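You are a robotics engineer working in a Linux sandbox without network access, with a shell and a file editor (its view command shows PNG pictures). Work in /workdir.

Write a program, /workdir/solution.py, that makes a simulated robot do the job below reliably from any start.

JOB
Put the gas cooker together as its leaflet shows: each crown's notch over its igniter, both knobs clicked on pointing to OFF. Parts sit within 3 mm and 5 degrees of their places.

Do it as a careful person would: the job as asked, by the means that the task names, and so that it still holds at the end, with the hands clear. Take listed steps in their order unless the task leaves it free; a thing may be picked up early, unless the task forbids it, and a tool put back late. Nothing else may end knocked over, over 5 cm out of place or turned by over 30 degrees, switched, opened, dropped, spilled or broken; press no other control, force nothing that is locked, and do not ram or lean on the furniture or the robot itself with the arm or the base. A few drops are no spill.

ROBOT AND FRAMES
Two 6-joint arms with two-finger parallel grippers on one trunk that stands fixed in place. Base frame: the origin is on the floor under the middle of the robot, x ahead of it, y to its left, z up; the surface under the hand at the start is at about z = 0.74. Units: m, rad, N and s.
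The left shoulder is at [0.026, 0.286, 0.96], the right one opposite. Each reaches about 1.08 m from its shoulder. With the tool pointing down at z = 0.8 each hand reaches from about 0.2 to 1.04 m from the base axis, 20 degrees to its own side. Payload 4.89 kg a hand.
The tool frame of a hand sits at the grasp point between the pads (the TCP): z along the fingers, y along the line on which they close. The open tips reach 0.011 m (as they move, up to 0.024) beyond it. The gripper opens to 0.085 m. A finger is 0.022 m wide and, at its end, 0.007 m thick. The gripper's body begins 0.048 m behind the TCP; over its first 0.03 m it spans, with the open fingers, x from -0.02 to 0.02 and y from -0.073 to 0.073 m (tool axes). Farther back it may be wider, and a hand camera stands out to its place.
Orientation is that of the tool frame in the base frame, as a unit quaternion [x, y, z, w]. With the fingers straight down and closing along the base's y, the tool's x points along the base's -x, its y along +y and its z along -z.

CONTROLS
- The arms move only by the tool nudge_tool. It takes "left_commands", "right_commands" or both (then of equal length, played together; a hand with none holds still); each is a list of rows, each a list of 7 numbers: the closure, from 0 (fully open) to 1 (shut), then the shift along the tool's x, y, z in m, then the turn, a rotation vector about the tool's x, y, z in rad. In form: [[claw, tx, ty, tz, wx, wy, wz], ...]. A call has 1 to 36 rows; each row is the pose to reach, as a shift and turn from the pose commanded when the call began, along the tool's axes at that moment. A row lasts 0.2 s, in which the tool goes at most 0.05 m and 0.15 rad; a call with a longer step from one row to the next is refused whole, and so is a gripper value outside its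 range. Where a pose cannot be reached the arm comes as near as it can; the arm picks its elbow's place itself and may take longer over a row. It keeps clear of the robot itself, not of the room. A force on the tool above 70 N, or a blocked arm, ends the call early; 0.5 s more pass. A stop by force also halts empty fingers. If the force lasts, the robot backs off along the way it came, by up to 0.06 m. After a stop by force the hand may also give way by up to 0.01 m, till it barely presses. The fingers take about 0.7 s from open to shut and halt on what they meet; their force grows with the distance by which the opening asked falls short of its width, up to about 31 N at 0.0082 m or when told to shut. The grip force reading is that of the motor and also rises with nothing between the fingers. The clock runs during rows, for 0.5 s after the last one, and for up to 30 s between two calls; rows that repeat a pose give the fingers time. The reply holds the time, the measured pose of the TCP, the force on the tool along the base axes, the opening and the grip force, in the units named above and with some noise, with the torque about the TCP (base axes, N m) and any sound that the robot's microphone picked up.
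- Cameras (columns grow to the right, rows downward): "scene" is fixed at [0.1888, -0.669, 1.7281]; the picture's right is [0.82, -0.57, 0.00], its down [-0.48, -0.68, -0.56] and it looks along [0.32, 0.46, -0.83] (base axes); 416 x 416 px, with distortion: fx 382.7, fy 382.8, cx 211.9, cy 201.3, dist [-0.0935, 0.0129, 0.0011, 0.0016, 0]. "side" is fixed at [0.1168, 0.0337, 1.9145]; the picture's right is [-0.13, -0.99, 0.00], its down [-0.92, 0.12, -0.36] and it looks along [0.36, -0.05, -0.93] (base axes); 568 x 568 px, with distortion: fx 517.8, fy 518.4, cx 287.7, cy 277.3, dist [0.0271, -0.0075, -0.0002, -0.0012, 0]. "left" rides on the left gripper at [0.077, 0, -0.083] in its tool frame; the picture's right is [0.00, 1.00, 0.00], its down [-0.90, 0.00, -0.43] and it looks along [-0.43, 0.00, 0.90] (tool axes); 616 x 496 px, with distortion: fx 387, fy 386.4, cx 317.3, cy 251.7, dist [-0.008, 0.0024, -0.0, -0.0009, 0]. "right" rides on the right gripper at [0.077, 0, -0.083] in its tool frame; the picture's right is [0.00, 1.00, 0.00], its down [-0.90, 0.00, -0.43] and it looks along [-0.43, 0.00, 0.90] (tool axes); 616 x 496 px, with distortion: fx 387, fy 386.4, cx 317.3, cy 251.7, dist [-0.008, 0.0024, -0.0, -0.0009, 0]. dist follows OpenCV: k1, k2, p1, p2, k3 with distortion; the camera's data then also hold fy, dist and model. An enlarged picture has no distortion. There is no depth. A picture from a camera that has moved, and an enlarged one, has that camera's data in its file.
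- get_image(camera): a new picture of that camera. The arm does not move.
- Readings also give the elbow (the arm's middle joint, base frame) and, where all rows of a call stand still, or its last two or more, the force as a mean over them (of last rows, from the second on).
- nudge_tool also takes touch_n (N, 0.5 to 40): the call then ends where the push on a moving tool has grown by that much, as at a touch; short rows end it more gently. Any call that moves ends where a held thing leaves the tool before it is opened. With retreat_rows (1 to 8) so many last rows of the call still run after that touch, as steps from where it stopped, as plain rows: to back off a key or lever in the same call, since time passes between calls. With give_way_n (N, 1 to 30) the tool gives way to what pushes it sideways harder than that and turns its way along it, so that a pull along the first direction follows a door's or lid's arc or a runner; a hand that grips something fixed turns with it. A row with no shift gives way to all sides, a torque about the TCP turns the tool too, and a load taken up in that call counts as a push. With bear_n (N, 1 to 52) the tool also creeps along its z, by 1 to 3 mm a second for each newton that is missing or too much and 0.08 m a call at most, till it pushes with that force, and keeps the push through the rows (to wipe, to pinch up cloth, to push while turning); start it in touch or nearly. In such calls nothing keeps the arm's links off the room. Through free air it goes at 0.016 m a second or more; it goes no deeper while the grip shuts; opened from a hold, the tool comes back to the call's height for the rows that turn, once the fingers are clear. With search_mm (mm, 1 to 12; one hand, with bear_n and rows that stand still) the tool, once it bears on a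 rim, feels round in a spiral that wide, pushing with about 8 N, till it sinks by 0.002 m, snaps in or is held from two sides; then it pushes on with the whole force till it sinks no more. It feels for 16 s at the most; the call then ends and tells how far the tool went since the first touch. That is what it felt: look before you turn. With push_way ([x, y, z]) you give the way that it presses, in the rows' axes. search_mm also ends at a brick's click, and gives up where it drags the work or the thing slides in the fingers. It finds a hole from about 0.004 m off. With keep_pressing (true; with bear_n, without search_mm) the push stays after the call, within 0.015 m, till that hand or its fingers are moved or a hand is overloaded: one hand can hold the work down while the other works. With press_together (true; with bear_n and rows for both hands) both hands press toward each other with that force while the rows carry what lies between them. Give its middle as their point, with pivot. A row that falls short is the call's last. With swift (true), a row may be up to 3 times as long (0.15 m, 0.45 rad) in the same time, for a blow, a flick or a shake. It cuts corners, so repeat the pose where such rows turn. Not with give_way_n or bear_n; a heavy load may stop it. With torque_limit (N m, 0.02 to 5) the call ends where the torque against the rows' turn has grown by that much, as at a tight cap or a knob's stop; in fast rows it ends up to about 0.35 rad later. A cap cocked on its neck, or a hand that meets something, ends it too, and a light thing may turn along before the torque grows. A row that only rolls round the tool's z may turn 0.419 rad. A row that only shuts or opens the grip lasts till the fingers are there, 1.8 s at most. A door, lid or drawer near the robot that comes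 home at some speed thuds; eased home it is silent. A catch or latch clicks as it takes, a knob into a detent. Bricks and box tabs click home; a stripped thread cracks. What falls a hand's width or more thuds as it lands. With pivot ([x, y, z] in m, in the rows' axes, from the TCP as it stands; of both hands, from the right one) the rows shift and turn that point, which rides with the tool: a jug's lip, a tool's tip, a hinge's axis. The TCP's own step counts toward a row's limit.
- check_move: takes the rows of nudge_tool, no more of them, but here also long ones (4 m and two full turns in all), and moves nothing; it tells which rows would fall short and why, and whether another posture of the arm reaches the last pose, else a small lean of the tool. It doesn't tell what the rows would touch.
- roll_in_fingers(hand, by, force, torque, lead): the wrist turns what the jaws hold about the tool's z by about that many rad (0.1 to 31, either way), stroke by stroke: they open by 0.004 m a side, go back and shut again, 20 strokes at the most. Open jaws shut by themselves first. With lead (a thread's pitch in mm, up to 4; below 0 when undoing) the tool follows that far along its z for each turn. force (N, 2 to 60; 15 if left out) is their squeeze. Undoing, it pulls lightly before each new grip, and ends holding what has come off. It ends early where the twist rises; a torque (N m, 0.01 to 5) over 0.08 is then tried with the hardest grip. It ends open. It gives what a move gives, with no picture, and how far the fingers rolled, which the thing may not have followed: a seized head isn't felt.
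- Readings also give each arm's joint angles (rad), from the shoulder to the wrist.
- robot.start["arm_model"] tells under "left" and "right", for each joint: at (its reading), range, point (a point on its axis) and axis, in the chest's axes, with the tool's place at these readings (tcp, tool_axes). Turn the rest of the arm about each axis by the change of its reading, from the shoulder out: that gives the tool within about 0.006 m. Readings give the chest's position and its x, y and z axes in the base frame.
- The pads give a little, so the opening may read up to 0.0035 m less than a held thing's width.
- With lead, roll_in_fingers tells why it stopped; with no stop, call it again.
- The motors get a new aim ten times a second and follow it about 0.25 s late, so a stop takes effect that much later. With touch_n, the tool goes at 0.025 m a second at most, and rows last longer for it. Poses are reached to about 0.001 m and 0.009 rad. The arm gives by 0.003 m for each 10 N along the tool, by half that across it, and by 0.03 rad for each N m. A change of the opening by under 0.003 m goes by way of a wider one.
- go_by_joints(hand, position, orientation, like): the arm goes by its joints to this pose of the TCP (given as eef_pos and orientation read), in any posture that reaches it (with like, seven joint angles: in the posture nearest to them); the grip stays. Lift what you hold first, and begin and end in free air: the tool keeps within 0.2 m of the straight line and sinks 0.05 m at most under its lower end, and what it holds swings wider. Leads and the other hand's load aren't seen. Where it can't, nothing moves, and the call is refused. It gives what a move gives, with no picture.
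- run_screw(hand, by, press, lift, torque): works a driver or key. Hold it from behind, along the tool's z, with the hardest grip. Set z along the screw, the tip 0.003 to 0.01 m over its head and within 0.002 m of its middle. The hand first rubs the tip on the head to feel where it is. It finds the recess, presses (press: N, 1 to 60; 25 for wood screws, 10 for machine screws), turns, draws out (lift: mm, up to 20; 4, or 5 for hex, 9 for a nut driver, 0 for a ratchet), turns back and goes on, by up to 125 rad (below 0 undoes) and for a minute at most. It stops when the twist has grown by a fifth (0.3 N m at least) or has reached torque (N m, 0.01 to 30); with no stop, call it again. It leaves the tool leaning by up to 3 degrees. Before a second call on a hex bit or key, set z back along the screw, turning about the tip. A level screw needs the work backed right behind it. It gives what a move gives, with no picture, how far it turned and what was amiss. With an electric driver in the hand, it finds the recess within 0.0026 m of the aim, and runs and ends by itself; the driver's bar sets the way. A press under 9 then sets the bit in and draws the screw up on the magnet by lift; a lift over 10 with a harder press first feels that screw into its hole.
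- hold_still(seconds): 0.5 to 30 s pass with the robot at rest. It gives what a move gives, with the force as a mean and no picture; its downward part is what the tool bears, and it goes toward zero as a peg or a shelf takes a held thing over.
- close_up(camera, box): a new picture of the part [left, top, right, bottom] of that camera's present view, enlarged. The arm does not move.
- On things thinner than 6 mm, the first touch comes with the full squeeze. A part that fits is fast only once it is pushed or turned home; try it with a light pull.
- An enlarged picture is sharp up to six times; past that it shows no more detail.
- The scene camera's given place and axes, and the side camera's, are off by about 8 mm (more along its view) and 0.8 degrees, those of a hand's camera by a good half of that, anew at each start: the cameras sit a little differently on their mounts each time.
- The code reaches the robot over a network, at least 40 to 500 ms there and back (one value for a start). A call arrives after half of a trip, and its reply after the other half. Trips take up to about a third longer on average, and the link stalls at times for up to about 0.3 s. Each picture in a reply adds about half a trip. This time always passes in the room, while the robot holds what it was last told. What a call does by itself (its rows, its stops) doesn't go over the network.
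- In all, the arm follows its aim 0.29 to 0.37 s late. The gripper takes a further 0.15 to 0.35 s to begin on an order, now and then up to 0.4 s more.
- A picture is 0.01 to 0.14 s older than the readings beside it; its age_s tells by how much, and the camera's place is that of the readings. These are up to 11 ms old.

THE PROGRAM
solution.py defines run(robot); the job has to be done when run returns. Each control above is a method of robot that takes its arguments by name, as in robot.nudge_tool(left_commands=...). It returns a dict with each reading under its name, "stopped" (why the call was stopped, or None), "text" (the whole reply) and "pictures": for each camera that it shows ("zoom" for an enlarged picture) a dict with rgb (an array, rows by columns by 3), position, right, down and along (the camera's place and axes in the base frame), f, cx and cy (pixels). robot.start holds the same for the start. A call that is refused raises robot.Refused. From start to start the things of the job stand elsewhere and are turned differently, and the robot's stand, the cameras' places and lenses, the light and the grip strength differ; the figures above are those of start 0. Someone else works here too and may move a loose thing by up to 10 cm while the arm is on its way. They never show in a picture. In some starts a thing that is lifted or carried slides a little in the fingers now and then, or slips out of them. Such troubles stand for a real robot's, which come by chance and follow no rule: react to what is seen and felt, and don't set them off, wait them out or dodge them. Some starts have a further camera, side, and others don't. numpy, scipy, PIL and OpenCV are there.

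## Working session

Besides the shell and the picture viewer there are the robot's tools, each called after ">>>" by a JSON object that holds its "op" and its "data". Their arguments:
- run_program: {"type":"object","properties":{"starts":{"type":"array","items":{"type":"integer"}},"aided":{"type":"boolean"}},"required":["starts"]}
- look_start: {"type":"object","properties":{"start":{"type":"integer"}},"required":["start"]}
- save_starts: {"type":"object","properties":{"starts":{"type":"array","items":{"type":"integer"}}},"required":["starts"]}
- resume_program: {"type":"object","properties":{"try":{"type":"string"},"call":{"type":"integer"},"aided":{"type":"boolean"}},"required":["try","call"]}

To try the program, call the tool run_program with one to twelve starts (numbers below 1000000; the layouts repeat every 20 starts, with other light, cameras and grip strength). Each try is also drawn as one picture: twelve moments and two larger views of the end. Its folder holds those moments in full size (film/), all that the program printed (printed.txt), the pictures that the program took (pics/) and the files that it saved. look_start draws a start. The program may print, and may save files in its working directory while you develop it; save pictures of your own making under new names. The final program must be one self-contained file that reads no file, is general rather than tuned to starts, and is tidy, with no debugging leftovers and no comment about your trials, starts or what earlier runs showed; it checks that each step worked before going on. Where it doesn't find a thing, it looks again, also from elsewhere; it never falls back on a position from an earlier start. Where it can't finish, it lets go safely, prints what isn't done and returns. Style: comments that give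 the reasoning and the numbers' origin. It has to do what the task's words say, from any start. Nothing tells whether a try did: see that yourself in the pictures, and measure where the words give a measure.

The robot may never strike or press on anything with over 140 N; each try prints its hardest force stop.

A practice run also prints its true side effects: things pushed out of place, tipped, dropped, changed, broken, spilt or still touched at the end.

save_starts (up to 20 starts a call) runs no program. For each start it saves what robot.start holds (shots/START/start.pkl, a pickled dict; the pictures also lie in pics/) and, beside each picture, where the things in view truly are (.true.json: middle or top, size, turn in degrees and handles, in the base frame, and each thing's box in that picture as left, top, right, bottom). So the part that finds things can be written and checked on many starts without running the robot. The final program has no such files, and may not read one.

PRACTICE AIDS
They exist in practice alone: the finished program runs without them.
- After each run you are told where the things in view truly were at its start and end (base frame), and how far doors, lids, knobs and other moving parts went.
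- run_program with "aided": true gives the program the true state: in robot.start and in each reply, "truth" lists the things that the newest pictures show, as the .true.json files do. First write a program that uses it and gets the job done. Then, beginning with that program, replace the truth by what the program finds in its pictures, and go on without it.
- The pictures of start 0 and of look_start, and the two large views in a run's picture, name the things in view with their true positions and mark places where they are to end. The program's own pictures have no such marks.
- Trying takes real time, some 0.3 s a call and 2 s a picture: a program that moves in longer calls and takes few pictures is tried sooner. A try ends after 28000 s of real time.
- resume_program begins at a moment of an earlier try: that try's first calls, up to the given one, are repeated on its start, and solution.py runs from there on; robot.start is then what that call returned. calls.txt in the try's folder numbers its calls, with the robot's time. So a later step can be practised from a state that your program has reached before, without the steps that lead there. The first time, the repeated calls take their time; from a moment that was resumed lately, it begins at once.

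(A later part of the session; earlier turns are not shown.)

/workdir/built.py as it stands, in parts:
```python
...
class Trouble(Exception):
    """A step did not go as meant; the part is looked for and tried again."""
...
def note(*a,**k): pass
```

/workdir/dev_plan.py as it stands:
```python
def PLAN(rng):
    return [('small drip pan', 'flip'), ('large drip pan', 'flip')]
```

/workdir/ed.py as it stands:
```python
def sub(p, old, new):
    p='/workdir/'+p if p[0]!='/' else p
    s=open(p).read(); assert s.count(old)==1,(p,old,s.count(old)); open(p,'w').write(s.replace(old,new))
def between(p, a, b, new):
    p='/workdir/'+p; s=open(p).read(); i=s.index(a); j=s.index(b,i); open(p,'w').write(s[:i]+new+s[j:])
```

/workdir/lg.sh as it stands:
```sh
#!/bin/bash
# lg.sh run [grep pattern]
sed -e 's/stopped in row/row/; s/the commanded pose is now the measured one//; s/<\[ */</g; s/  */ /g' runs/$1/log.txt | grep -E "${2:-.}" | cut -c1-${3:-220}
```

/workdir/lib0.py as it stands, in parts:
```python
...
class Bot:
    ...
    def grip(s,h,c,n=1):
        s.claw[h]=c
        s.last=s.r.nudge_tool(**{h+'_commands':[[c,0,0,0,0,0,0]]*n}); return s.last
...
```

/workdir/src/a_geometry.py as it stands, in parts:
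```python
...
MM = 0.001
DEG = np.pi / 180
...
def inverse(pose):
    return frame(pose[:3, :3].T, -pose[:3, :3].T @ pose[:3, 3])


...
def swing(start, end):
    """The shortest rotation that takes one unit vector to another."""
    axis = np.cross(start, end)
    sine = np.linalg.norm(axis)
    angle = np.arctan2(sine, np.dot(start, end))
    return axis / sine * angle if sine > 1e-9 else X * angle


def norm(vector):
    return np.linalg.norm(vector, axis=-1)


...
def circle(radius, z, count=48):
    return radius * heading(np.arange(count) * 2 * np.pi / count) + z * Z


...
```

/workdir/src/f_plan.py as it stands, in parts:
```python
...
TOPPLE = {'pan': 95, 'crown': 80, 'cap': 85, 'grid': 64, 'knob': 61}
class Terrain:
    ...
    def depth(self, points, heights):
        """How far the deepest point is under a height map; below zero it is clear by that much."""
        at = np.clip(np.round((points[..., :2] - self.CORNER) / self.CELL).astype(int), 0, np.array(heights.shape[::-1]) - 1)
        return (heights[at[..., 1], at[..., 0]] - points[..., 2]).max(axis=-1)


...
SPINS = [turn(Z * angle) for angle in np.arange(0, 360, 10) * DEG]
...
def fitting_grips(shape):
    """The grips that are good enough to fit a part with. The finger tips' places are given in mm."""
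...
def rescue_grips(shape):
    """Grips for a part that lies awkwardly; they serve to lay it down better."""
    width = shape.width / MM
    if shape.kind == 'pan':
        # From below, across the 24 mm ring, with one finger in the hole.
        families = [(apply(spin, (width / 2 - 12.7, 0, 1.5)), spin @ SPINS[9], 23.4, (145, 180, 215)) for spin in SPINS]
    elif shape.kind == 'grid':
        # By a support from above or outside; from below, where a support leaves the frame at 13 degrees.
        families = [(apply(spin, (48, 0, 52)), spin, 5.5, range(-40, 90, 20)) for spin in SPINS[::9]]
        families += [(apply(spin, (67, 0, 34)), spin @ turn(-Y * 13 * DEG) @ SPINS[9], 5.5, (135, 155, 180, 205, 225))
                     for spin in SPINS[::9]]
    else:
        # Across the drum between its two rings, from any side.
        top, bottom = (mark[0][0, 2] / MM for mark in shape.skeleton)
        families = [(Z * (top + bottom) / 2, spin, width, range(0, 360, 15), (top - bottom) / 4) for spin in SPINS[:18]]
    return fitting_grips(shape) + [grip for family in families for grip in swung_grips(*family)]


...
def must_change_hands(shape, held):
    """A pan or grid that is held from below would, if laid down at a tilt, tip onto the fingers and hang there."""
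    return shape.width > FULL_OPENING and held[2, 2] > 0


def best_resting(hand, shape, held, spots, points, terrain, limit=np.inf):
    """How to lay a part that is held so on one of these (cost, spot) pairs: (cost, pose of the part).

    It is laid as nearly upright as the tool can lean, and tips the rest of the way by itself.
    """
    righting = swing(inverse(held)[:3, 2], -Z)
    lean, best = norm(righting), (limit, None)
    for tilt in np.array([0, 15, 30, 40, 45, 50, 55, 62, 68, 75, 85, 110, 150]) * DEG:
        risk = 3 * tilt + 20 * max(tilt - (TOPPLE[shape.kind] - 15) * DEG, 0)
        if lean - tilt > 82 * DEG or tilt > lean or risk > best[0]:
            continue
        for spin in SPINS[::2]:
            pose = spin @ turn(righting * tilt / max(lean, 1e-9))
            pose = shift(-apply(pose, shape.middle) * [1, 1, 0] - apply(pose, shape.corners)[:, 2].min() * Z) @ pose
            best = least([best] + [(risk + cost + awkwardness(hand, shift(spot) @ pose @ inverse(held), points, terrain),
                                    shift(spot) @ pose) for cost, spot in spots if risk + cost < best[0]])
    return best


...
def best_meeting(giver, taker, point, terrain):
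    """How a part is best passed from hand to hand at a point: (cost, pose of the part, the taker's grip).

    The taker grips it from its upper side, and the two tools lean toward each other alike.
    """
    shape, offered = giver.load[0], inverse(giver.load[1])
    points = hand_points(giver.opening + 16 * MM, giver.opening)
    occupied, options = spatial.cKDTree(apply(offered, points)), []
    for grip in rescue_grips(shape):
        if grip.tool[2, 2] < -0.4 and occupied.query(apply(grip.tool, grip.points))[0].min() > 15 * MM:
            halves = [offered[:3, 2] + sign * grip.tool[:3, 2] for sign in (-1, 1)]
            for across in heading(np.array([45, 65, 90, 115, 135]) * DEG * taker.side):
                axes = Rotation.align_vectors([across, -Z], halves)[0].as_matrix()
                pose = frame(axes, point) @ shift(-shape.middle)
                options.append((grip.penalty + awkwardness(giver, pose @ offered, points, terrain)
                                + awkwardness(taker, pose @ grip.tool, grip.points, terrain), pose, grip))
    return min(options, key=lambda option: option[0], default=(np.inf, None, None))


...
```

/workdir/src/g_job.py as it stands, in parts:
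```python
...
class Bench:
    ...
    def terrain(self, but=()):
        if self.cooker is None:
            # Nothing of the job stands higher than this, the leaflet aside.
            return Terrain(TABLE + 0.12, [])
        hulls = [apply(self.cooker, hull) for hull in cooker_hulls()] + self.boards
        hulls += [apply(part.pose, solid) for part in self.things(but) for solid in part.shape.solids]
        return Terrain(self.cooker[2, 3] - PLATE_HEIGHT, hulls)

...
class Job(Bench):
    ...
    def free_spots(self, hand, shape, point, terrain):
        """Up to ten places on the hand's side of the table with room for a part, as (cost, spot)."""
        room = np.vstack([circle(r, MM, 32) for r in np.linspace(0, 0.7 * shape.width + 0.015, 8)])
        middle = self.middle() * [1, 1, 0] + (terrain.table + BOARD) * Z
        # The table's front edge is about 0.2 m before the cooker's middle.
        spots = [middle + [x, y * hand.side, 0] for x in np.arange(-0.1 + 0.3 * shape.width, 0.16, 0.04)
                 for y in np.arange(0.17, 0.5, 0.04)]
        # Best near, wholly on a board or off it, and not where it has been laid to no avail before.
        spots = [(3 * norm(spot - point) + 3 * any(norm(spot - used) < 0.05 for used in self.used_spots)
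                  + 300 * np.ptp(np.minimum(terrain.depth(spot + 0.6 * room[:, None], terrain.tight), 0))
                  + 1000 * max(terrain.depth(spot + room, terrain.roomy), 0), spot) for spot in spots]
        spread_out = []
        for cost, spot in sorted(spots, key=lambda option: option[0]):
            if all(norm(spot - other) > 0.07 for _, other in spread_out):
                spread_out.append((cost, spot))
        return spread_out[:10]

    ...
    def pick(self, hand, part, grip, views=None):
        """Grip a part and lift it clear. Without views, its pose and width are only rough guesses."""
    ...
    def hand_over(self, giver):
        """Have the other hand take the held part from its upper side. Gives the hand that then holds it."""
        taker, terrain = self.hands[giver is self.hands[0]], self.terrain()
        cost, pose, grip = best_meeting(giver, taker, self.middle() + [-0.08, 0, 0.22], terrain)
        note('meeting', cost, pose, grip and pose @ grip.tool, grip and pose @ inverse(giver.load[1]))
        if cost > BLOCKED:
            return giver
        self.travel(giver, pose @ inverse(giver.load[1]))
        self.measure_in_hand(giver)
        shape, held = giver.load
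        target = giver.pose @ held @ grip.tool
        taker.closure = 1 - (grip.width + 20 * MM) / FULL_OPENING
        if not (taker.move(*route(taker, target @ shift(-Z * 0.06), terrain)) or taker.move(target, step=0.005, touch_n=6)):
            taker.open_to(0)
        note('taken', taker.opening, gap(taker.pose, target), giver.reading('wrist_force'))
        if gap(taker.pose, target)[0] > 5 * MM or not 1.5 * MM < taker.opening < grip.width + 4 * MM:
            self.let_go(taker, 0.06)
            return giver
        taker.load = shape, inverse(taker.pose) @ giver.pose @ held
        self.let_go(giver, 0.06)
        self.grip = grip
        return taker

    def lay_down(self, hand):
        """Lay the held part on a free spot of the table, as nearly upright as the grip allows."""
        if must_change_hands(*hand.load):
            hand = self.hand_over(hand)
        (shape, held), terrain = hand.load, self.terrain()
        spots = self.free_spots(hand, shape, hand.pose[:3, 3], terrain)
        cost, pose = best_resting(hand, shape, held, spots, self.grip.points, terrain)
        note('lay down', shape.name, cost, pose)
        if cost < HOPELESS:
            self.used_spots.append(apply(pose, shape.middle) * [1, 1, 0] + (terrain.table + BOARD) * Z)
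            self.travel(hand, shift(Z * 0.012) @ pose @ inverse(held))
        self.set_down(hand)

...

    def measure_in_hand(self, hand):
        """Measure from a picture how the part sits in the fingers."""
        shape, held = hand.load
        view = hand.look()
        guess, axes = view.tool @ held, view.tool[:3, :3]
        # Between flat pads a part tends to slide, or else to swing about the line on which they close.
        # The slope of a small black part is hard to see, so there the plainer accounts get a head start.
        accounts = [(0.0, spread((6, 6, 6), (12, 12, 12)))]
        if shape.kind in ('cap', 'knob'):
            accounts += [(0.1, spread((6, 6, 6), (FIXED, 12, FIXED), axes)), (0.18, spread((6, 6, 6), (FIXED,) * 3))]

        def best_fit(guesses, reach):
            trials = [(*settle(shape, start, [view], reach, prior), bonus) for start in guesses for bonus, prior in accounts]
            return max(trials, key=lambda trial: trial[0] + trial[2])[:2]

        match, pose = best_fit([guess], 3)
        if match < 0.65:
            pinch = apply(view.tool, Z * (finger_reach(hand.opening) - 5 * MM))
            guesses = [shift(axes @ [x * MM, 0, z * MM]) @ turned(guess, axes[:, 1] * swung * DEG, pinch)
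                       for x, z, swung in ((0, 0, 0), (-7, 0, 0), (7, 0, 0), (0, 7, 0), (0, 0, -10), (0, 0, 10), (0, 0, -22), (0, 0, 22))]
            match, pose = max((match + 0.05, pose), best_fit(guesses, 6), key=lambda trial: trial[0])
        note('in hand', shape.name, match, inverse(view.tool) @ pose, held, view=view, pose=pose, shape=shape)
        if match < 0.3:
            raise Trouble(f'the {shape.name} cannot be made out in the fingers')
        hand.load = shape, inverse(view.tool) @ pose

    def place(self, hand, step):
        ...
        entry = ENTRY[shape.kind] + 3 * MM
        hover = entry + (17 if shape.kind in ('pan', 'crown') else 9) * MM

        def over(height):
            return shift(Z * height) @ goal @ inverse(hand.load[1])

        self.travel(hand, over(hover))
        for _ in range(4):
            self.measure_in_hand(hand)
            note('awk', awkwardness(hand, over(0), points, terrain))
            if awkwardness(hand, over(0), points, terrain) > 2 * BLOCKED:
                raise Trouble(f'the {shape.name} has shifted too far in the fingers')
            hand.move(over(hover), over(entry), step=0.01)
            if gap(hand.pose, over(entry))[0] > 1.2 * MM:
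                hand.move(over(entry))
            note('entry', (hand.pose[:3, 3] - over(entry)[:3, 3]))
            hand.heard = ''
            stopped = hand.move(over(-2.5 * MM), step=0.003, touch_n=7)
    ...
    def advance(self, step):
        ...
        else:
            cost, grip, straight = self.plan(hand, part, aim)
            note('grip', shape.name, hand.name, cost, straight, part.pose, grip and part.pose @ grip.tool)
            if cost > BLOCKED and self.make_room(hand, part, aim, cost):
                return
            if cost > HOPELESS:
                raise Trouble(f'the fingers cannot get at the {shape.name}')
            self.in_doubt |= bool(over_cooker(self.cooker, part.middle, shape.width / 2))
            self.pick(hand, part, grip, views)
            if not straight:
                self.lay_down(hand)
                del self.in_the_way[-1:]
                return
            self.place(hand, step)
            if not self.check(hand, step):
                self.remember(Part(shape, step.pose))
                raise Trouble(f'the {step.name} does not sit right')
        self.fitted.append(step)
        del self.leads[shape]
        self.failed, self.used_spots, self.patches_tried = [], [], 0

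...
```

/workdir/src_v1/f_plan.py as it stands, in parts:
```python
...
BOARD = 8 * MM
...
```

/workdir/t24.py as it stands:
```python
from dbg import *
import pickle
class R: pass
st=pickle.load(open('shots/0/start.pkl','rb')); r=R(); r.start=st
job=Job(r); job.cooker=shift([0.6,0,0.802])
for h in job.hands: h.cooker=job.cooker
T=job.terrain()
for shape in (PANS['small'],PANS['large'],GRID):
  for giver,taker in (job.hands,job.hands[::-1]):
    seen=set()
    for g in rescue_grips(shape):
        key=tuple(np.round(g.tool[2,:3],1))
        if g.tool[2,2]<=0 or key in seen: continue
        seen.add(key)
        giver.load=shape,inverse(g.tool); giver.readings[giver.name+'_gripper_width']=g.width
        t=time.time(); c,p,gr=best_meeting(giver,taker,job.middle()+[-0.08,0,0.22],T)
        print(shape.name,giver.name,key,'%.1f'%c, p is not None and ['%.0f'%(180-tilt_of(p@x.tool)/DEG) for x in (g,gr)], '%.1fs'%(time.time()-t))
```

View /workdir/runs/020_start129/film.png

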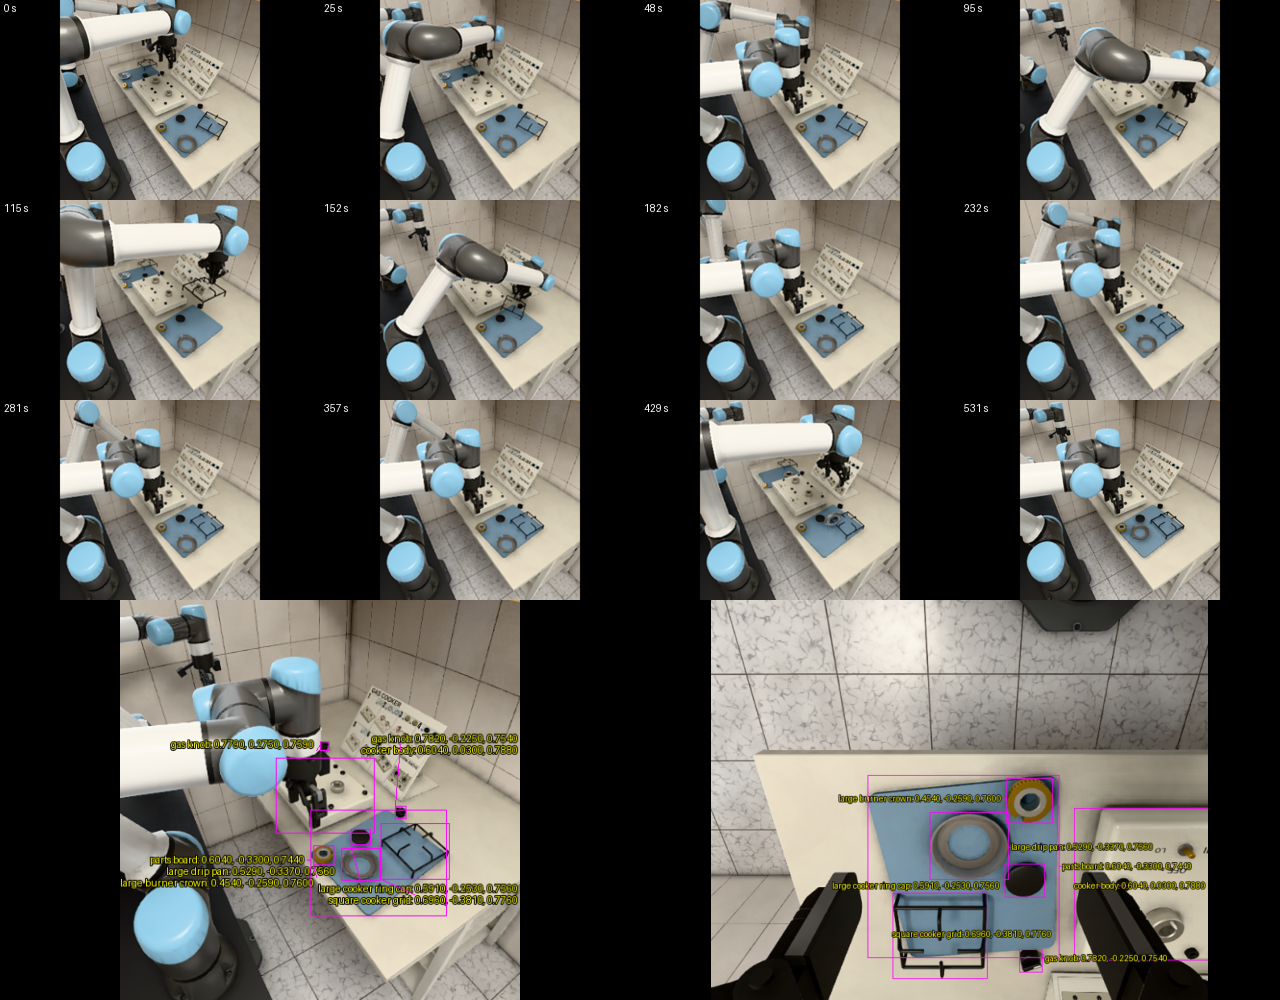

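```bash
cd /workdir && grep RESULT runs/021_start*/log.txt | cut -c1-200; for s in 120 124 127; do echo; ./lg.sh 021_start$s 'meeting|taken|Trouble|in hand|call|UPSET|set down|grip |RESULT' 180 | head -24; done
```

```text
runs/021_start120/log.txt:RESULT small drip pan flip p21 [165, 'where!', 'where!', 'the!', 'where!', 'where!', 'where!', 'where!']
runs/021_start124/log.txt:RESULT small drip pan flip p21 [170, 'out!', 0]
runs/021_start124/log.txt:RESULT large drip pan flip p35 [172, 'drip!', 12]
runs/021_start127/log.txt:RESULT small drip pan flip p21 [170, 'drip!', 'drip!', 'drip!', 'drip!', 'drip!', 'drip!', 'drip!']
runs/021_start127/log.txt:RESULT large drip pan flip p49 [171, 'drip!', 0]

 [47 p18] meeting 2.82 <415.9 -77.4 1021.3] tilt 83.0 yaw 24.2> <388. -103.1 1031.5] tilt 117.9 yaw 105.8> <402.6 -58.2 1075.6] tilt 117.9 yaw -158.2> 
 [49 p19] in hand small drip pan 0.653 <0.2 36.5 45.8] tilt 157.4 yaw 161.4> <0.5 37.4 45.7] tilt 159.0 yaw 161.2> | vs truth [0.7 0.1 0.5] tilt 84.6/85 yaw 0.0
 [52 p19] taken 0.0205 (0.00209 0.0149) [-2.8, 0.8, 2.5] 
 [57 p19] set down small drip pan <462.4 -480.3 784.6] tilt 178.9 yaw 19.9> <428.7 -488.7 797.1] tilt 144.3 yaw 118.9> TOUCH 
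 [61 p20] UPSET small drip pan flip [0.463, -0.478, 0.768] 165 
 [127 p52] grip small drip pan right 53.6 False <608.7 -547.2 785.8] tilt 66.2 yaw 41.3> <573. -552.1 832.1] tilt 128.3 yaw -170.0> 
Trouble: the small drip pan is no longer where it was seen.
 [143 p59] grip small drip pan right 54.7 False <638.8 -548.5 780.4] tilt 64.8 yaw -35.9> <604.1 -552.2 827.5] tilt 130.0 yaw -169.4> 
Trouble: the small drip pan is no longer where it was seen.
 [210 p90] grip small drip pan left inf True <797.3 -223.3 778.7] tilt 60.9 yaw -179.6> None 
Trouble: the fingers cannot get at the small drip pan.
 [387 p175] grip small drip pan right 52.7 False <610.8 -542.6 797.9] tilt 66.7 yaw -152.7> <574.7 -547.8 843.8] tilt 127.7 yaw -170.1> 
Trouble: the small drip pan is no longer where it was seen.
 [615 p284] grip small drip pan right 54.7 False <610.3 -550.8 777.5] tilt 65.9 yaw 99.8> <570.6 -556.4 820.3] tilt 126.7 yaw 14.7> 
Trouble: the small drip pan is no longer where it was seen.
 [631 p291] grip small drip pan right 54.3 False <612.9 -544.3 794.1] tilt 67.3 yaw -3.0> <573.3 -550.8 836.9] tilt 125.6 yaw 13.0> 
Trouble: the small drip pan is no longer where it was seen.
 [661 p305] grip small drip pan right 41.1 False <629.3 -562.3 797. ] tilt 117.3 yaw 109.8> <637.6 -555.2 837.2] tilt 132.2 yaw 122.8> 
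Trouble: the small drip pan is no longer where it was seen.
RESULT small drip pan flip p21 [165, 'where!', 'where!', 'the!', 'where!', 'where!', 'where!', 'where!']
Trouble: the large drip pan slipped out of the fingers.

 [47 p18] meeting 2.69 <507.5 -75.7 1020.9] tilt 83.0 yaw -40.5> <471.9 -60. 1026.2] tilt 117.9 yaw -125.8> <526.1 -62.9 1074.7] tilt 117.9 yaw 138.2> 
 [49 p19] in hand small drip pan 0.714 <-0. 37. 45.6] tilt 157.0 yaw 170.7> <-0.4 37.4 44.8] tilt 159.0 yaw 170.7> | vs truth [-0. 0.3 0. ] tilt 85.2/85 yaw 0.0
 [52 p19] taken 0.0211 (0.00135 0.0119) [-0.7, 3.4, 0.0] 
 [57 p19] set down small drip pan <603. -358.9 772.9] tilt 179.8 yaw -110.1> <611.3 -324.6 785. ] tilt 144.6 yaw -179.8> TOUCH 
 [61 p20] UPSET small drip pan flip [0.602, -0.359, 0.765] 170 
 [65 p22] grip small drip pan right 0.726 False <602.6 -358.5 773. ] tilt 171.5 yaw -59.4> <588.3 -323.7 784.4] tilt 153.0 yaw -167.9> 
 [70 p23] meeting 2.34 <518. -75.9 1020.9] tilt 82.9 yaw -141.5> <495.2 -65.8 1074. ] tilt 117.6 yaw -141.5> <554.3 -61.1 1024.2] tilt 117.6 yaw 116.9> 
 [72 p24] in hand small drip pan 0.257 <-5. -35.8 10.9] tilt 50.3 yaw -105.8> <-1.3 -36.3 15. ] tilt 35.0 yaw -106.6> | vs truth [-3.7 -0.7 1.8] tilt 67.3/86 yaw 0.0
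Trouble: the small drip pan cannot be made out in the fingers.
 [72 p24] meeting 2.34 <518. -75.9 1020.9] tilt 82.9 yaw -141.5> <495.2 -65.8 1074. ] tilt 117.6 yaw -141.5> <554.3 -61.1 1024.2] tilt 117.6 yaw 116.9> 
 [74 p25] in hand small drip pan 0.248 <-4.9 -35.9 10.7] tilt 50.1 yaw -105.7> <-1.3 -36.3 15. ] tilt 35.0 yaw -106.6> | vs truth [-4.6 -0.9 1.5] tilt 67.6/86 yaw 0.0
Trouble: the small drip pan cannot be made out in the fingers.
 [76 p25] set down small drip pan <517.3 -75. 850.2] tilt 82.8 yaw -141.8> <553.6 -60.4 853.4] tilt 117.4 yaw 116.6> TOUCH 
 [83 p27] grip small drip pan left 0.893 False <557.2 -100.9 802. ] tilt 0.0 yaw -0.0> <512.9 -126.5 830.8] tilt 159.0 yaw 120.0> 
 [90 p28] set down small drip pan <522.9 298.1 754.5] tilt 14.5 yaw 58.7> <522.5 255.8 795.2] tilt 173.5 yaw 179.5> TOUCH 
RESULT small drip pan flip p21 [170, 'out!', 0]
 [104 p32] meeting 2.94 <519.2 -64.9 1020.8] tilt 82.8 yaw 132.1> <502. -23.5 1020. ] tilt 117.0 yaw -161.5> <512.9 -92.1 1078.3] tilt 117.0 yaw -54.8> 
 [106 p33] in hand large drip pan 0.715 <0.6 41.8 47.3] tilt 157.4 yaw 132.3> <0.5 43. 47.1] tilt 159.0 yaw 131.9> | vs truth [-0.1 -1.5 1.1] tilt 84.4/85 yaw 0.0
 [109 p33] taken 0.0218 (0.00216 0.0156) [-2.8, 5.6, -1.3] 
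 [114 p33] set down large drip pan <527. 419.7 763.7] tilt 179.8 yaw 109.8> <493.2 444.1 777.8] tilt 145.1 yaw -139.7> TOUCH 
 [118 p34] UPSET large drip pan flip [0.525, 0.419, 0.756] 172 
 [126 p38] grip large drip pan left 0.874 False <524.7 419.9 764.4] tilt 173.6 yaw -78.9> <538.7 380.4 780.5] tilt 148.4 yaw -145.7> 
Trouble: the fingers did not close on the large drip pan as expected.
 [140 p43] grip large drip pan left 0.828 False <524.5 417.8 766.1] tilt 172.9 yaw -72.9> <555.2 388.6 780.8] tilt 151.4 yaw -121.4> 

 [47 p18] meeting 2.69 <423.2 75.6 1021.1] tilt 83.0 yaw -24.2> <384.4 78.1 1026.4] tilt 117.9 yaw -105.8> <435.3 94.5 1075.2] tilt 117.9 yaw 158.2> 
 [49 p19] in hand small drip pan 0.684 <-0.4 37.1 45.9] tilt 157.2 yaw -161.8> <-1.5 37.4 45. ] tilt 159.0 yaw -161.2> | vs truth [-0.5 0.7 0.2] tilt 84.4/84 yaw 0.0
 [52 p19] taken 0.0183 (0.00114 0.00865) [0.9, 1.9, 2.8] 
 [57 p19] set down small drip pan <475. -167. 773.3] tilt 179.9 yaw -60.0> <470. -130.7 786.5] tilt 144.8 yaw -159.9> TOUCH 
 [61 p20] UPSET small drip pan flip [0.474, -0.166, 0.764] 170 
 [65 p22] grip small drip pan right 0.67 False <472.1 -164.4 772.6] tilt 166.9 yaw -155.2> <468.4 -200.3 788.2] tilt 157.4 yaw 162.4> 
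Trouble: the fingers did not close on the small drip pan as expected.
 [75 p25] grip small drip pan right 0.677 False <474.3 -167.1 772.5] tilt 166.7 yaw 151.7> <492.1 -134.2 784.4] tilt 157.9 yaw 160.4> 
Trouble: the fingers did not close on the small drip pan as expected.
 [85 p28] grip small drip pan right 0.699 False <475.9 -164.6 772.9] tilt 167.0 yaw 55.5> <485.7 -198.2 790.8] tilt 154.5 yaw -178.8> 
Trouble: the fingers did not close on the small drip pan as expected.
 [96 p31] grip small drip pan right 0.685 False <479.3 -165.7 772.4] tilt 166.1 yaw 58.0> <503.8 -138.3 786.2] tilt 158.9 yaw 148.1> 
Trouble: the fingers did not close on the small drip pan as expected.
 [110 p36] grip small drip pan right 0.72 False <480.8 -164.2 772.9] tilt 166.9 yaw 102.4> <458.3 -194.5 783.7] tilt 157.1 yaw 135.3> 
Trouble: the fingers did not close on the small drip pan as expected.
 [120 p39] grip small drip pan right 0.713 False <480.8 -167.3 772.8] tilt 164.6 yaw 131.2> <510.8 -148. 789.1] tilt 159.4 yaw 133.9> 
Trouble: the fingers did not close on the small drip pan as expected.
 [130 p42] grip small drip pan right 0.797 False <484.3 -169.2 772.7] tilt 166.2 yaw 126.6> <517.8 -159. 790.4] tilt 155.9 yaw 120.9> 
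Trouble: the fingers did not close on the small drip pan as expected.
RESULT small drip pan flip p21 [170, 'drip!', 'drip!', 'drip!', 'drip!', 'drip!', 'drip!', 'drip!']
 [146 p46] meeting 2.82 <429.3 90.2 1021.1] tilt 83.0 yaw -21.8> <395.9 118.3 1031.7] tilt 117.9 yaw -105.8> <414.8 72.8 1081. ] tilt 117.9 yaw 158.2> 
 [148 p47] in hand large drip pan 0.691 <-0.1 -42.1 48.5] tilt 157.0 yaw -179.8> <-0.6 -43. 47.4] tilt 159.0 yaw 180.0> | vs truth [-0.3 0.4 0.2] tilt 85.1/85 yaw 0.0
 [151 p47] taken 0.0182 (0.000473 0.00533) [-1.0, -0.6, 3.1] 
 [156 p47] set down large drip pan <440.3 333.8 775.3] tilt 179.7 yaw -40.1> <399.8 348.8 787.8] tilt 144.9 yaw -119.7> TOUCH 
```

```bash
cd /workdir && for s in 021_start124 021_start127 019_start120; do ./lg.sh $s 'gripped.*0.0234' 100 | head -12; echo; done; ./lg.sh 021_start127 . 170 | tail -22
```

```text
 [69 p23] gripped 0.0204 0.0234 [ 0.5 1.4 -0.1] 
 [130 p39] gripped 0.019 0.0234 [-0.3 -0.4 -1. ] 
 [144 p44] gripped 0.0196 0.0234 [-0.6 -0.1 -1.9] 

 [69 p23] gripped 0.019 0.0234 [ 0.1 -0.3 -0.5] 
 [79 p26] gripped 0.0192 0.0234 [ 0.4 1.2 -1. ] 
 [90 p29] gripped 0.0189 0.0234 [ 0.2 0.1 -0.4] 
 [100 p32] gripped 0.0188 0.0234 [ 1.2 0.6 -0.5] 
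 [114 p37] gripped 0.0194 0.0234 [-0.5 -0.1 -2.5] 
 [124 p40] gripped 0.018 0.0234 [-0.3 -0.1 -2.2] 
 [134 p43] gripped 0.0188 0.0234 [ 0.8 -1. -1.7] 
 [174 p54] gripped 0.0187 0.0234 [-0.6 -1.3 -0.2] 
 [191 p60] gripped 0.0195 0.0234 [-0. -0.5 -1. ] 

 [676 p232] gripped 0.0214 0.0234 [-1.1 -0.5 -1.9] 
 [706 p241] gripped 0.0213 0.0234 [-3. -2.2 -3.1] 
 [735 p249] gripped 0.0211 0.0234 [-2.6 -2.2 -2.5] 
 [764 p257] gripped 0.0211 0.0234 [-2.3 -0. -3.1] 
 [793 p265] gripped 0.0221 0.0234 [-1.6 -0.2 -2.2] 
 [822 p273] gripped 0.021 0.0234 [-2.2 -0.4 -3. ] 
 [851 p281] gripped 0.0214 0.0234 [-1.5 -0.3 -3.4] 

 [164 p50] made out large drip pan 0.585 <438.4 336.4 773.7] tilt 171.5 yaw 74.9> | vs truth [-0.2 0.3 1.8] tilt 171.5/171 yaw 0.0
 [166 p51] made out large drip pan 0.588 <438.4 336.4 773.5] tilt 171.5 yaw -139.4> | vs truth [-0.3 0.2 1.6] tilt 171.5/171 yaw 0.0
 [170 p53] made out large drip pan 0.617 <439.4 336.1 773.7] tilt 172.4 yaw 172.7> | vs truth [0.4 0.1 1.8] tilt 172.4/171 yaw 0.0
 [170 p53] grip large drip pan left 0.811 False <439.4 336.1 773.7] tilt 172.4 yaw 172.7> <414.6 302.5 790.1] tilt 150.1 yaw 129.4> 
 [172 p54] closer large drip pan 0.462 0.864 <438.7 336.1 773.2] tilt 172.7 yaw 172.9> 
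 [173 p54] down [-0.8 -1.1 0.4] 0.274 None [0.6, -0.3, 0.4] 
 [174 p54] gripped 0.0187 0.0234 [-0.6 -1.3 -0.2] 
Trouble: the fingers did not close on the large drip pan as expected.
 [180 p56] made out large drip pan 0.559 <439.4 331.2 774.1] tilt 171.5 yaw 62.1> | vs truth [-0.2 0.1 2.2] tilt 171.5/171 yaw 0.0
 [184 p58] made out large drip pan 0.251 <441.5 330.7 768.2] tilt 17.4 yaw 159.3> | vs truth [ 2.9 2.6 11.8] tilt 17.4/171 yaw 0.0
 [186 p59] made out large drip pan 0.551 <439.4 330.9 773.3] tilt 171.8 yaw 118.2> | vs truth [-0.3 -0.2 1.4] tilt 171.8/171 yaw 0.0
 [186 p59] grip large drip pan left 0.78 False <439.4 331.2 774.1] tilt 171.5 yaw 62.1> <427.5 291.5 791.2] tilt 150.3 yaw 148.7> 
 [188 p60] closer large drip pan 0.65 0.861 <439.5 331.2 774.1] tilt 172.1 yaw 62.2> 
 [190 p60] down [-0.5 -0.3 -0.2] 0.659 None [-0.1, -0.9, -0.2] 
 [191 p60] gripped 0.0195 0.0234 [-0. -0.5 -1. ] 
 [192 p60] meeting 2.76 <428.6 90.5 1021.1] tilt 82.8 yaw -19.1> <404.7 75.3 1078.4] tilt 117.0 yaw 164.8> <395.4 116.4 1037.4] tilt 117.0 yaw 91.5> 
 [194 p61] in hand large drip pan 0.822 <5.3 35.7 7.4] tilt 45.8 yaw 76.7> <0.9 42.3 15.9] tilt 35.0 yaw 90.0> | vs truth [-1. 2.5 -0.8] tilt 80.4/80 yaw 0.0
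 [197 p61] taken 0.0046 (0.00088 0.00707) [-0.8, 1.2, 2.8] 
 [199 p61] lay down large drip pan 30.8 <638.9 -165. 760.5] tilt 15.0 yaw -19.2> 
 [202 p61] set down large drip pan <637.5 -166.9 770.3] tilt 14.4 yaw -19.7> <629.1 -120. 811.4] tilt 173.3 yaw -170.3> TOUCH 
RESULT large drip pan flip p49 [171, 'drip!', 0]
Not done: large drip pan, small drip pan, large crown, small crown, large cap, small cap, grid of the large burner, grid of the small burner, knob of the large burner, kn
```

```bash
cd /workdir && cat > e1.py <<'E'
from ed import *
sub('src/f_plan.py', "# From below, across the 24 mm ring, with one finger in the hole.", "# From below, across the 21 mm between the hole and the foot of the wall, with one finger in the hole.")
sub('src/f_plan.py', "(width / 2 - 12.7, 0, 1.5)), spin @ SPINS[9], 23.4,", "(width / 2 - 14, 0, 1.5)), spin @ SPINS[9], 21,")
sub('src/g_job.py', '"""Measure from a picture how the part sits in the fingers."""', '"""Measure from a picture how the part sits in the fingers. Tells whether it could be made out."""')
sub('src/g_job.py', '''        if match < 0.3:
            raise Trouble(f'the {shape.name} cannot be made out in the fingers')
        hand.load = shape, inverse(view.tool) @ pose
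''', '''        if match > 0.3:
            hand.load = shape, inverse(view.tool) @ pose
        return match > 0.3
''')
sub('src/g_job.py', '''            self.measure_in_hand(hand)
            note('awk',''', '''            if not self.measure_in_hand(hand):
                raise Trouble(f'the {shape.name} cannot be made out in the fingers')
            note('awk',''')
between('src/g_job.py', "        room = np.vstack([circle(r, MM, 32)", "        spread_out = []", '''        reach = 0.7 * shape.width + 0.015
        rings = np.array([circle(radius, MM, 32) for radius in np.linspace(0, reach, 8)])
        middle = self.middle() * [1, 1, 0] + (terrain.table + BOARD) * Z
        # The table's front edge is about 0.2 m before the cooker's middle, and its ends 0.65 m beside it.
        spots = [middle + [x, y * hand.side, 0] for x in np.arange(-0.1 + 0.3 * shape.width, 0.16, 0.025)
                 for y in np.arange(0.17, 0.62 - reach, 0.025)]
        # Best near, wholly on a board or off it, and not where it has been laid to no avail before.
        spots = [(3 * norm(spot - point) + 3 * any(norm(spot - used) < 0.05 for used in self.used_spots)
                  + 300 * np.ptp(np.minimum(terrain.depth(spot + 0.6 * rings[..., None, :], terrain.tight), 0))
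                  + 300 * np.maximum(terrain.depth(spot + rings, terrain.roomy), 0).sum(), spot) for spot in spots]
''')
E
python3 e1.py && ./mk.sh dev_flip.py dev_plan.py
```

```text
2114 solution.py
```

>>> {"op": "run_program", "data": {"starts": [120,124,127], "aided": true}}

```text
start 120: the program ran to its end; ended at 362 s after 141 calls; force stops 0; side effects: none; picture: runs/022_start120/film.png
truly, at the start (base frame, m): cooker body middle [0.504, -0.07, 0.788], turned -90.0 degrees; large drip pan middle [0.413, -0.48, 0.756], turned -57.0 degrees; large burner crown middle [0.501, -0.349, 0.76], turned 137.0 degrees; large cooker ring cap middle [0.595, -0.349, 0.756], turned -21.0 degrees; square cooker grid middle [0.645, -0.504, 0.772], turned 78.0 degrees; small drip pan middle [0.382, 0.323, 0.756], turned -170.0 degrees; small burner crown middle [0.519, 0.18, 0.76], turned -26.0 degrees; small cooker ring cap middle [0.691, 0.207, 0.756], turned 80.0 degrees; square cooker grid middle [0.643, 0.394, 0.772], turned 156.0 degrees; gas knob middle [0.677, 0.039, 0.754], turned -94.0 degrees; gas knob middle [0.392, 0.201, 0.762], turned -20.0 degrees; parts board middle [0.503, -0.421, 0.744], turned -93.0 degrees; parts board middle [0.528, 0.276, 0.744], turned -88.0 degrees; gas cooker leaflet middle [0.833, -0.062, 0.873], turned -87.0 degrees
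truly, at the end (base frame, m): cooker body middle [0.504, -0.07, 0.788], turned -90.0 degrees; large drip pan middle [0.424, -0.466, 0.756], turned -46.0 degrees; large burner crown middle [0.501, -0.349, 0.76], turned 137.0 degrees; large cooker ring cap middle [0.595, -0.349, 0.756], turned -21.0 degrees; square cooker grid middle [0.645, -0.504, 0.772], turned 78.0 degrees; small drip pan middle [0.445, 0.303, 0.756], turned 88.0 degrees; small burner crown middle [0.519, 0.179, 0.76], turned -26.0 degrees; small cooker ring cap middle [0.691, 0.207, 0.756], turned 80.0 degrees; square cooker grid middle [0.643, 0.394, 0.772], turned 156.0 degrees; gas knob middle [0.677, 0.039, 0.754], turned -94.0 degrees; gas knob middle [0.392, 0.201, 0.762], turned -20.0 degrees; parts board middle [0.503, -0.421, 0.744], turned -93.0 degrees; parts board middle [0.528, 0.276, 0.744], turned -88.0 degrees
Not done: large drip pan, small drip pan, large crown, small crown, large cap, small cap, grid of the large burner, grid of the small burner, knob of the large burner, knob of the small burner.

start 124: the program ran to its end; ended at 468 s after 201 calls; force stops 0; side effects: none; picture: runs/022_start124/film.png
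truly, at the start (base frame, m): cooker body middle [0.604, -0.07, 0.788], turned -90.0 degrees; large drip pan middle [0.49, -0.495, 0.756], turned -170.0 degrees; large burner crown middle [0.702, -0.394, 0.76], turned -10.0 degrees; large cooker ring cap middle [0.554, -0.379, 0.756], turned -83.0 degrees; square cooker grid middle [0.649, -0.531, 0.772], turned 1.0 degrees; small drip pan middle [0.506, 0.371, 0.756], turned -79.0 degrees; small burner crown middle [0.435, 0.22, 0.76], turned 11.0 degrees; small cooker ring cap middle [0.624, 0.219, 0.756], turned -75.0 degrees; square cooker grid middle [0.733, 0.365, 0.772], turned -36.0 degrees; gas knob middle [0.48, -0.377, 0.762], turned 2.0 degrees; gas knob middle [0.738, 0.184, 0.762], turned 168.0 degrees; parts board middle [0.604, -0.402, 0.744], turned -90.0 degrees; parts board middle [0.598, 0.278, 0.744], turned -95.0 degrees
truly, at the end (base frame, m): cooker body middle [0.604, -0.07, 0.788], turned -90.0 degrees; large drip pan middle [0.526, -0.441, 0.765], turned -133.0 degrees; large burner crown middle [0.702, -0.394, 0.76], turned -10.0 degrees; large cooker ring cap middle [0.548, -0.381, 0.756], turned -86.0 degrees; square cooker grid middle [0.649, -0.531, 0.772], turned 1.0 degrees; small drip pan middle [0.624, -0.367, 0.756], turned 134.0 degrees; small burner crown middle [0.435, 0.22, 0.76], turned 11.0 degrees; small cooker ring cap middle [0.624, 0.219, 0.756], turned -75.0 degrees; square cooker grid middle [0.733, 0.365, 0.772], turned -36.0 degrees; gas knob middle [0.48, -0.377, 0.762], turned 2.0 degrees; gas knob middle [0.738, 0.184, 0.762], turned 168.0 degrees; parts board middle [0.598, 0.278, 0.744], turned -95.0 degrees; parts board middle [0.604, -0.402, 0.744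], turned -90.0 degrees
Not done: large drip pan, small drip pan, large crown, small crown, large cap, small cap, grid of the large burner, grid of the small burner, knob of the large burner, knob of the small burner.

start 127: the program ran to its end; ended at 352 s after 137 calls; force stops 0; side effects: none; picture: runs/022_start127/film.png
truly, at the start (base frame, m): cooker body middle [0.508, 0.072, 0.788], turned -174.0 degrees; large drip pan middle [0.387, -0.393, 0.755], turned -77.0 degrees; large burner crown middle [0.36, -0.251, 0.76], turned 42.0 degrees; large cooker ring cap middle [0.536, -0.196, 0.756], turned 79.0 degrees; square cooker grid middle [0.573, -0.345, 0.772], turned 75.0 degrees; small drip pan middle [0.389, 0.521, 0.756], turned -104.0 degrees; small burner crown middle [0.455, 0.273, 0.752], turned -149.0 degrees; small cooker ring cap middle [0.533, 0.345, 0.756], turned -144.0 degrees; square cooker grid middle [0.548, 0.539, 0.772], turned 93.0 degrees; gas knob middle [0.645, -0.183, 0.762], turned -74.0 degrees; gas knob middle [0.673, 0.347, 0.762], turned -67.0 degrees; parts board middle [0.504, -0.252, 0.744], turned -90.0 degrees; gas cooker leaflet middle [0.837, 0.099, 0.873], turned -91.0 degrees; parts board middle [0.521, 0.417, 0.744], turned -87.0 degrees
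truly, at the end (base frame, m): cooker body middle [0.508, 0.072, 0.788], turned -174.0 degrees; large drip pan middle [0.614, 0.319, 0.756], turned -174.0 degrees; large burner crown middle [0.36, -0.251, 0.76], turned 42.0 degrees; large cooker ring cap middle [0.536, -0.196, 0.756], turned 79.0 degrees; square cooker grid middle [0.573, -0.345, 0.772], turned 75.0 degrees; small drip pan middle [0.437, 0.378, 0.756], turned -118.0 degrees; small burner crown middle [0.455, 0.273, 0.752], turned -149.0 degrees; small cooker ring cap middle [0.533, 0.345, 0.756], turned -144.0 degrees; square cooker grid middle [0.548, 0.539, 0.772], turned 93.0 degrees; gas knob middle [0.645, -0.183, 0.762], turned -74.0 degrees; gas knob middle [0.687, 0.355, 0.762], turned -69.0 degrees; parts board middle [0.504, -0.252, 0.744], turned -90.0 degrees; parts board middle [0.521, 0.417, 0.744], turned -87.0 degrees
Not done: large drip pan, small drip pan, large crown, small crown, large cap, small cap, grid of the large burner, grid of the small burner, knob of the large burner, knob of the small burner.
```

```bash
cd /workdir && grep RESULT runs/022_start*/log.txt | cut -c1-200; for s in 124; do echo; ./lg.sh 022_start$s 'meeting|taken|Trouble|in hand|call|UPSET|set down|lay down|grip |RESULT' 160 | head -40; done
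```

```text
runs/022_start120/log.txt:RESULT small drip pan flip p21 [175, 0]
runs/022_start120/log.txt:RESULT large drip pan flip p31 [175, 0]
runs/022_start124/log.txt:RESULT small drip pan flip p21 [170, 'out!', 0]
runs/022_start124/log.txt:RESULT large drip pan flip p58 [180, 11]
runs/022_start127/log.txt:RESULT small drip pan flip p21 [180, 0]
runs/022_start127/log.txt:RESULT large drip pan flip p31 [170, 0]

 [47 p18] meeting 2.69 <507.7 -75.7 1022.2] tilt 83.0 yaw -40.5> <473. -61. 1027.7] tilt 117.9 yaw -125.8> <525.3 -62.7 1075.9] tilt 117.9 yaw 138.2> 
 [49 p19] in hand small drip pan 0.717 <-0.5 36.9 45.1] tilt 157.0 yaw 170.7> <-1.2 37.4 44.3] tilt 159.0 yaw 170.7> | vs truth [ 0.4 -0. -0.2] tilt 85.0/85 yaw
 [52 p19] taken 0.021 (0.00113 0.00992) [2.7, 0.2, 1.9] 
 [57 p19] set down small drip pan <623. -364.9 773.4] tilt 180.0 yaw -109.6> <631.2 -330.3 785.6] tilt 145.2 yaw -179.9> TOUCH 
 [61 p20] UPSET small drip pan flip [0.623, -0.364, 0.764] 170 
 [69 p24] grip small drip pan right 0.729 False <624.5 -364.4 773.3] tilt 172.0 yaw 117.1> <612.4 -330.2 785. ] tilt 152.7 yaw -171.6> 
 [74 p25] meeting 2.34 <518.1 -75.9 1022.2] tilt 82.9 yaw 38.5> <495.4 -65.8 1075.3] tilt 117.6 yaw -141.5> <554. -62.7 1025. ] tilt 117.6 yaw 116.9> 
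 [76 p26] in hand small drip pan 0.348 <-2.8 -33.8 9.1] tilt 51.8 yaw 74.9> <-0.4 -35. 15.5] tilt 35.0 yaw 73.4> | vs truth [ 1.1 -1.5 2.1] tilt 66.0/82 yaw 0.0
 [78 p26] call left row 13 (right hand): the held thing left the tool; {'heard': 'thud'} <507.8 -79.5 1086.6] tilt 134.1 yaw -144.1> [-0.2, 0.7, -0.1] 
 [78 p26] taken 0.0234 (0.00824 0.00474) [0.3, -0.2, 0.1] 
 [80 p26] lay down small drip pan 38.6 <628.4 -368.6 786.2] tilt 62.0 yaw 49.1> 
Trouble: the small drip pan slipped out of the fingers.
 [133 p49] grip small drip pan left 0.741 False <442.4 -61.2 791.8] tilt 120.3 yaw 54.4> <435.1 -96.7 803.7] tilt 155.2 yaw 175.6> 
 [139 p50] meeting 2.22 <507.7 -64. 1022.2] tilt 83.0 yaw 52.0> <526.8 -76.7 1076.2] tilt 117.9 yaw -138.2> <472.5 -78.2 1026.8] tilt 117.9 yaw 125.8> 
 [141 p51] in hand small drip pan 0.758 <0.5 31.4 8.8] tilt 48.8 yaw 120.4> <-0.2 35. 15.3] tilt 35.0 yaw 134.3> | vs truth [-1.3 0.6 0.9] tilt 70.7/65 yaw 0.0
 [144 p51] taken 0.004 (0.000638 0.00551) [0.9, -0.7, -0.7] 
 [146 p51] lay down small drip pan 38.1 <622.4 -362.8 760. ] tilt 15.0 yaw 59.1> 
 [149 p51] set down small drip pan <623. -363.4 741. ] tilt 14.2 yaw 59.4> <623.7 -320. 781.1] tilt 172.7 yaw 179.9> TOUCH 
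RESULT small drip pan flip p21 [170, 'out!', 0]
 [162 p55] meeting 2.94 <519.3 -65. 1022.2] tilt 82.8 yaw 132.1> <503. -24.5 1021.7] tilt 117.0 yaw -161.5> <513. -91.5 1079.6] tilt 117.0 yaw -54.8> 
 [164 p56] in hand large drip pan 0.734 <0.7 41.6 46.3] tilt 157.5 yaw 132.3> <1. 43. 46.8] tilt 159.0 yaw 131.9> | vs truth [-0.2 -2.3 1.5] tilt 84.4/85 yaw 0.
 [167 p56] taken 0.022 (0.00204 0.0162) [-0.1, -0.9, 3.0] 
 [172 p56] set down large drip pan <526.6 323.9 771.8] tilt 180.0 yaw 80.0> <509.1 361.9 784.5] tilt 145.1 yaw -169.2> TOUCH 
 [176 p57] UPSET large drip pan flip [0.526, 0.324, 0.756] 180 
 [180 p59] grip large drip pan left 0.515 False <525.5 323.9 764.5] tilt 178.4 yaw 71.2> <540.1 285.4 778.9] tilt 178.4 yaw -158.8> 
 [186 p60] meeting 3.46 <507.5 -64.3 1024.6] tilt 100.5 yaw 36.3> <534.8 -91.6 1075.6] tilt 100.5 yaw -135.0> <467.4 -82.2 1028.9] tilt 100.5 yaw 135.0> 
 [188 p61] in hand large drip pan 0.725 <0.1 38.3 10.2] tilt 9.9 yaw 128.9> <1.3 41. 16.2] tilt 0.0 yaw 130.0> | vs truth [-0.2 -0.1 0.3] tilt 100.0/102 yaw 0.0
 [191 p61] taken 0.004 (0.00113 0.000259) [-0.1, 1.1, -0.5] 
 [193 p61] lay down large drip pan 45.7 <526. -437.8 761.6] tilt 15.0 yaw 39.0> 
 [196 p61] set down large drip pan <526.6 -438.5 753.5] tilt 14.3 yaw 39.2> <526.5 -390.8 794.7] tilt 173.3 yaw -179.9> TOUCH 
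RESULT large drip pan flip p58 [180, 11]
```

```bash
cd /workdir && cat > e1.py <<'E'
from ed import *
sub('src/f_plan.py', '''    for grip in rescue_grips(shape):
        if grip.tool[2, 2] < -0.4 and occupied''', '''    for grip in fitting_grips(shape):
        if occupied''')
sub('src/f_plan.py', "The taker grips it from its upper side, and the two tools lean toward each other alike.", "The taker gets a grip to fit it with, and the two tools lean toward each other alike.")
between('src/f_plan.py', "    It is laid as nearly upright as the tool can lean", "        for spin in SPINS[::2]:", '''    It is laid as nearly upright as the tool can lean, and tips the rest of the way by itself.
    One that should have changed hands is laid on its back again.
    """
    righting = swing(inverse(held)[:3, 2], -Z)
    lean, best = norm(righting), (limit, None)
    tilts = np.array([0, 15, 30, 40, 45, 50, 55, 62, 68, 75, 85, 110, 150]) * DEG
    for tilt in [np.pi] if must_change_hands(shape, held) else tilts[(tilts <= lean) & (tilts >= lean - 82 * DEG)]:
        risk = 3 * tilt + 20 * np.clip(tilt - (TOPPLE[shape.kind] - 15) * DEG, 0, 1)
        if risk > best[0]:
            break
''')
sub('src/g_job.py', '''        if must_change_hands(*hand.load):
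            hand = self.hand_over(hand)
''', '')
sub('src/g_job.py', '''            self.pick(hand, part, grip, views)
            if not straight:
''', '''            self.pick(hand, part, grip, views)
            if must_change_hands(*hand.load):
                hand = self.hand_over(hand)
                straight = aim and not must_change_hands(*hand.load)
            if not straight:
''')
sub('src/g_job.py', 'def measure_in_hand(self, hand):', 'def measure_in_hand(self, hand, enough=0.3):')
sub('src/g_job.py', '''        if match > 0.3:
            hand.load = shape, inverse(view.tool) @ pose
        return match > 0.3
''', '''        if match > enough:
            hand.load = shape, inverse(view.tool) @ pose
        return match > enough
''')
sub('src/g_job.py', "        self.measure_in_hand(giver)\n", "        # A pan's underside mirrors much, so only a clear measure is better than none.\n        self.measure_in_hand(giver, 0.55)\n")
E
python3 e1.py && python3 t24.py | sed 's/np.float64//g' | grep left; sed -n '/^def best_resting/,/^def picking/p' src/f_plan.py
```

```text
small drip pan left ((0.6), (0.0), (0.8)) 2.3 ['62', '62'] 0.4s
small drip pan left ((-0.6), (0.0), (0.8)) 2.2 ['62', '62'] 0.4s
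small drip pan left ((0.0), (0.0), (1.0)) 3.4 ['80', '80'] 0.5s
large drip pan left ((0.6), (0.0), (0.8)) 2.3 ['62', '62'] 0.5s
large drip pan left ((-0.6), (0.0), (0.8)) 2.2 ['62', '62'] 0.6s
large drip pan left ((0.0), (0.0), (1.0)) 3.4 ['80', '80'] 0.4s
grid left ((0.7), (-0.2), (0.7)) 2.4 ['67', '67'] 0.1s
grid left ((-0.7), (0.2), (0.7)) 2.5 ['67', '67'] 0.1s
grid left ((0.4), (-0.2), (0.9)) 3.7 ['76', '76'] 0.0s
grid left ((-0.4), (0.2), (0.9)) 3.1 ['76', '76'] 0.0s
grid left ((0.0), (-0.2), (1.0)) 3.8 ['84', '83'] 0.0s
grid left ((0.0), (0.2), (1.0)) 3.8 ['84', '83'] 0.0s
grid left ((-0.4), (-0.2), (0.9)) 3.1 ['76', '76'] 0.0s
grid left ((0.4), (0.2), (0.9)) 3.1 ['76', '76'] 0.1s
grid left ((-0.7), (-0.2), (0.7)) 2.5 ['67', '67'] 0.0s
grid left ((0.7), (0.2), (0.7)) 2.5 ['67', '67'] 0.1s
def best_resting(hand, shape, held, spots, points, terrain, limit=np.inf):
    """How to lay a part that is held so on one of these (cost, spot) pairs: (cost, pose of the part).

    It is laid as nearly upright as the tool can lean, and tips the rest of the way by itself.
    One that should have changed hands is laid on its back again.
    """
    righting = swing(inverse(held)[:3, 2], -Z)
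    lean, best = norm(righting), (limit, None)
    tilts = np.array([0, 15, 30, 40, 45, 50, 55, 62, 68, 75, 85, 110, 150]) * DEG
    for tilt in [np.pi] if must_change_hands(shape, held) else tilts[(tilts <= lean) & (tilts >= lean - 82 * DEG)]:
        risk = 3 * tilt + 20 * np.clip(tilt - (TOPPLE[shape.kind] - 15) * DEG, 0, 1)
        if risk > best[0]:
            break
        for spin in SPINS[::2]:
            pose = spin @ turn(righting * tilt / max(lean, 1e-9))
            pose = shift(-apply(pose, shape.middle) * [1, 1, 0] - apply(pose, shape.corners)[:, 2].min() * Z) @ pose
            best = least([best] + [(risk + cost + awkwardness(hand, shift(spot) @ pose @ inverse(held), points, terrain),
                                    shift(spot) @ pose) for cost, spot in spots if risk + cost < best[0]])
    return best


def picking_costs(hand, pose, grips, terrain, failed):
```

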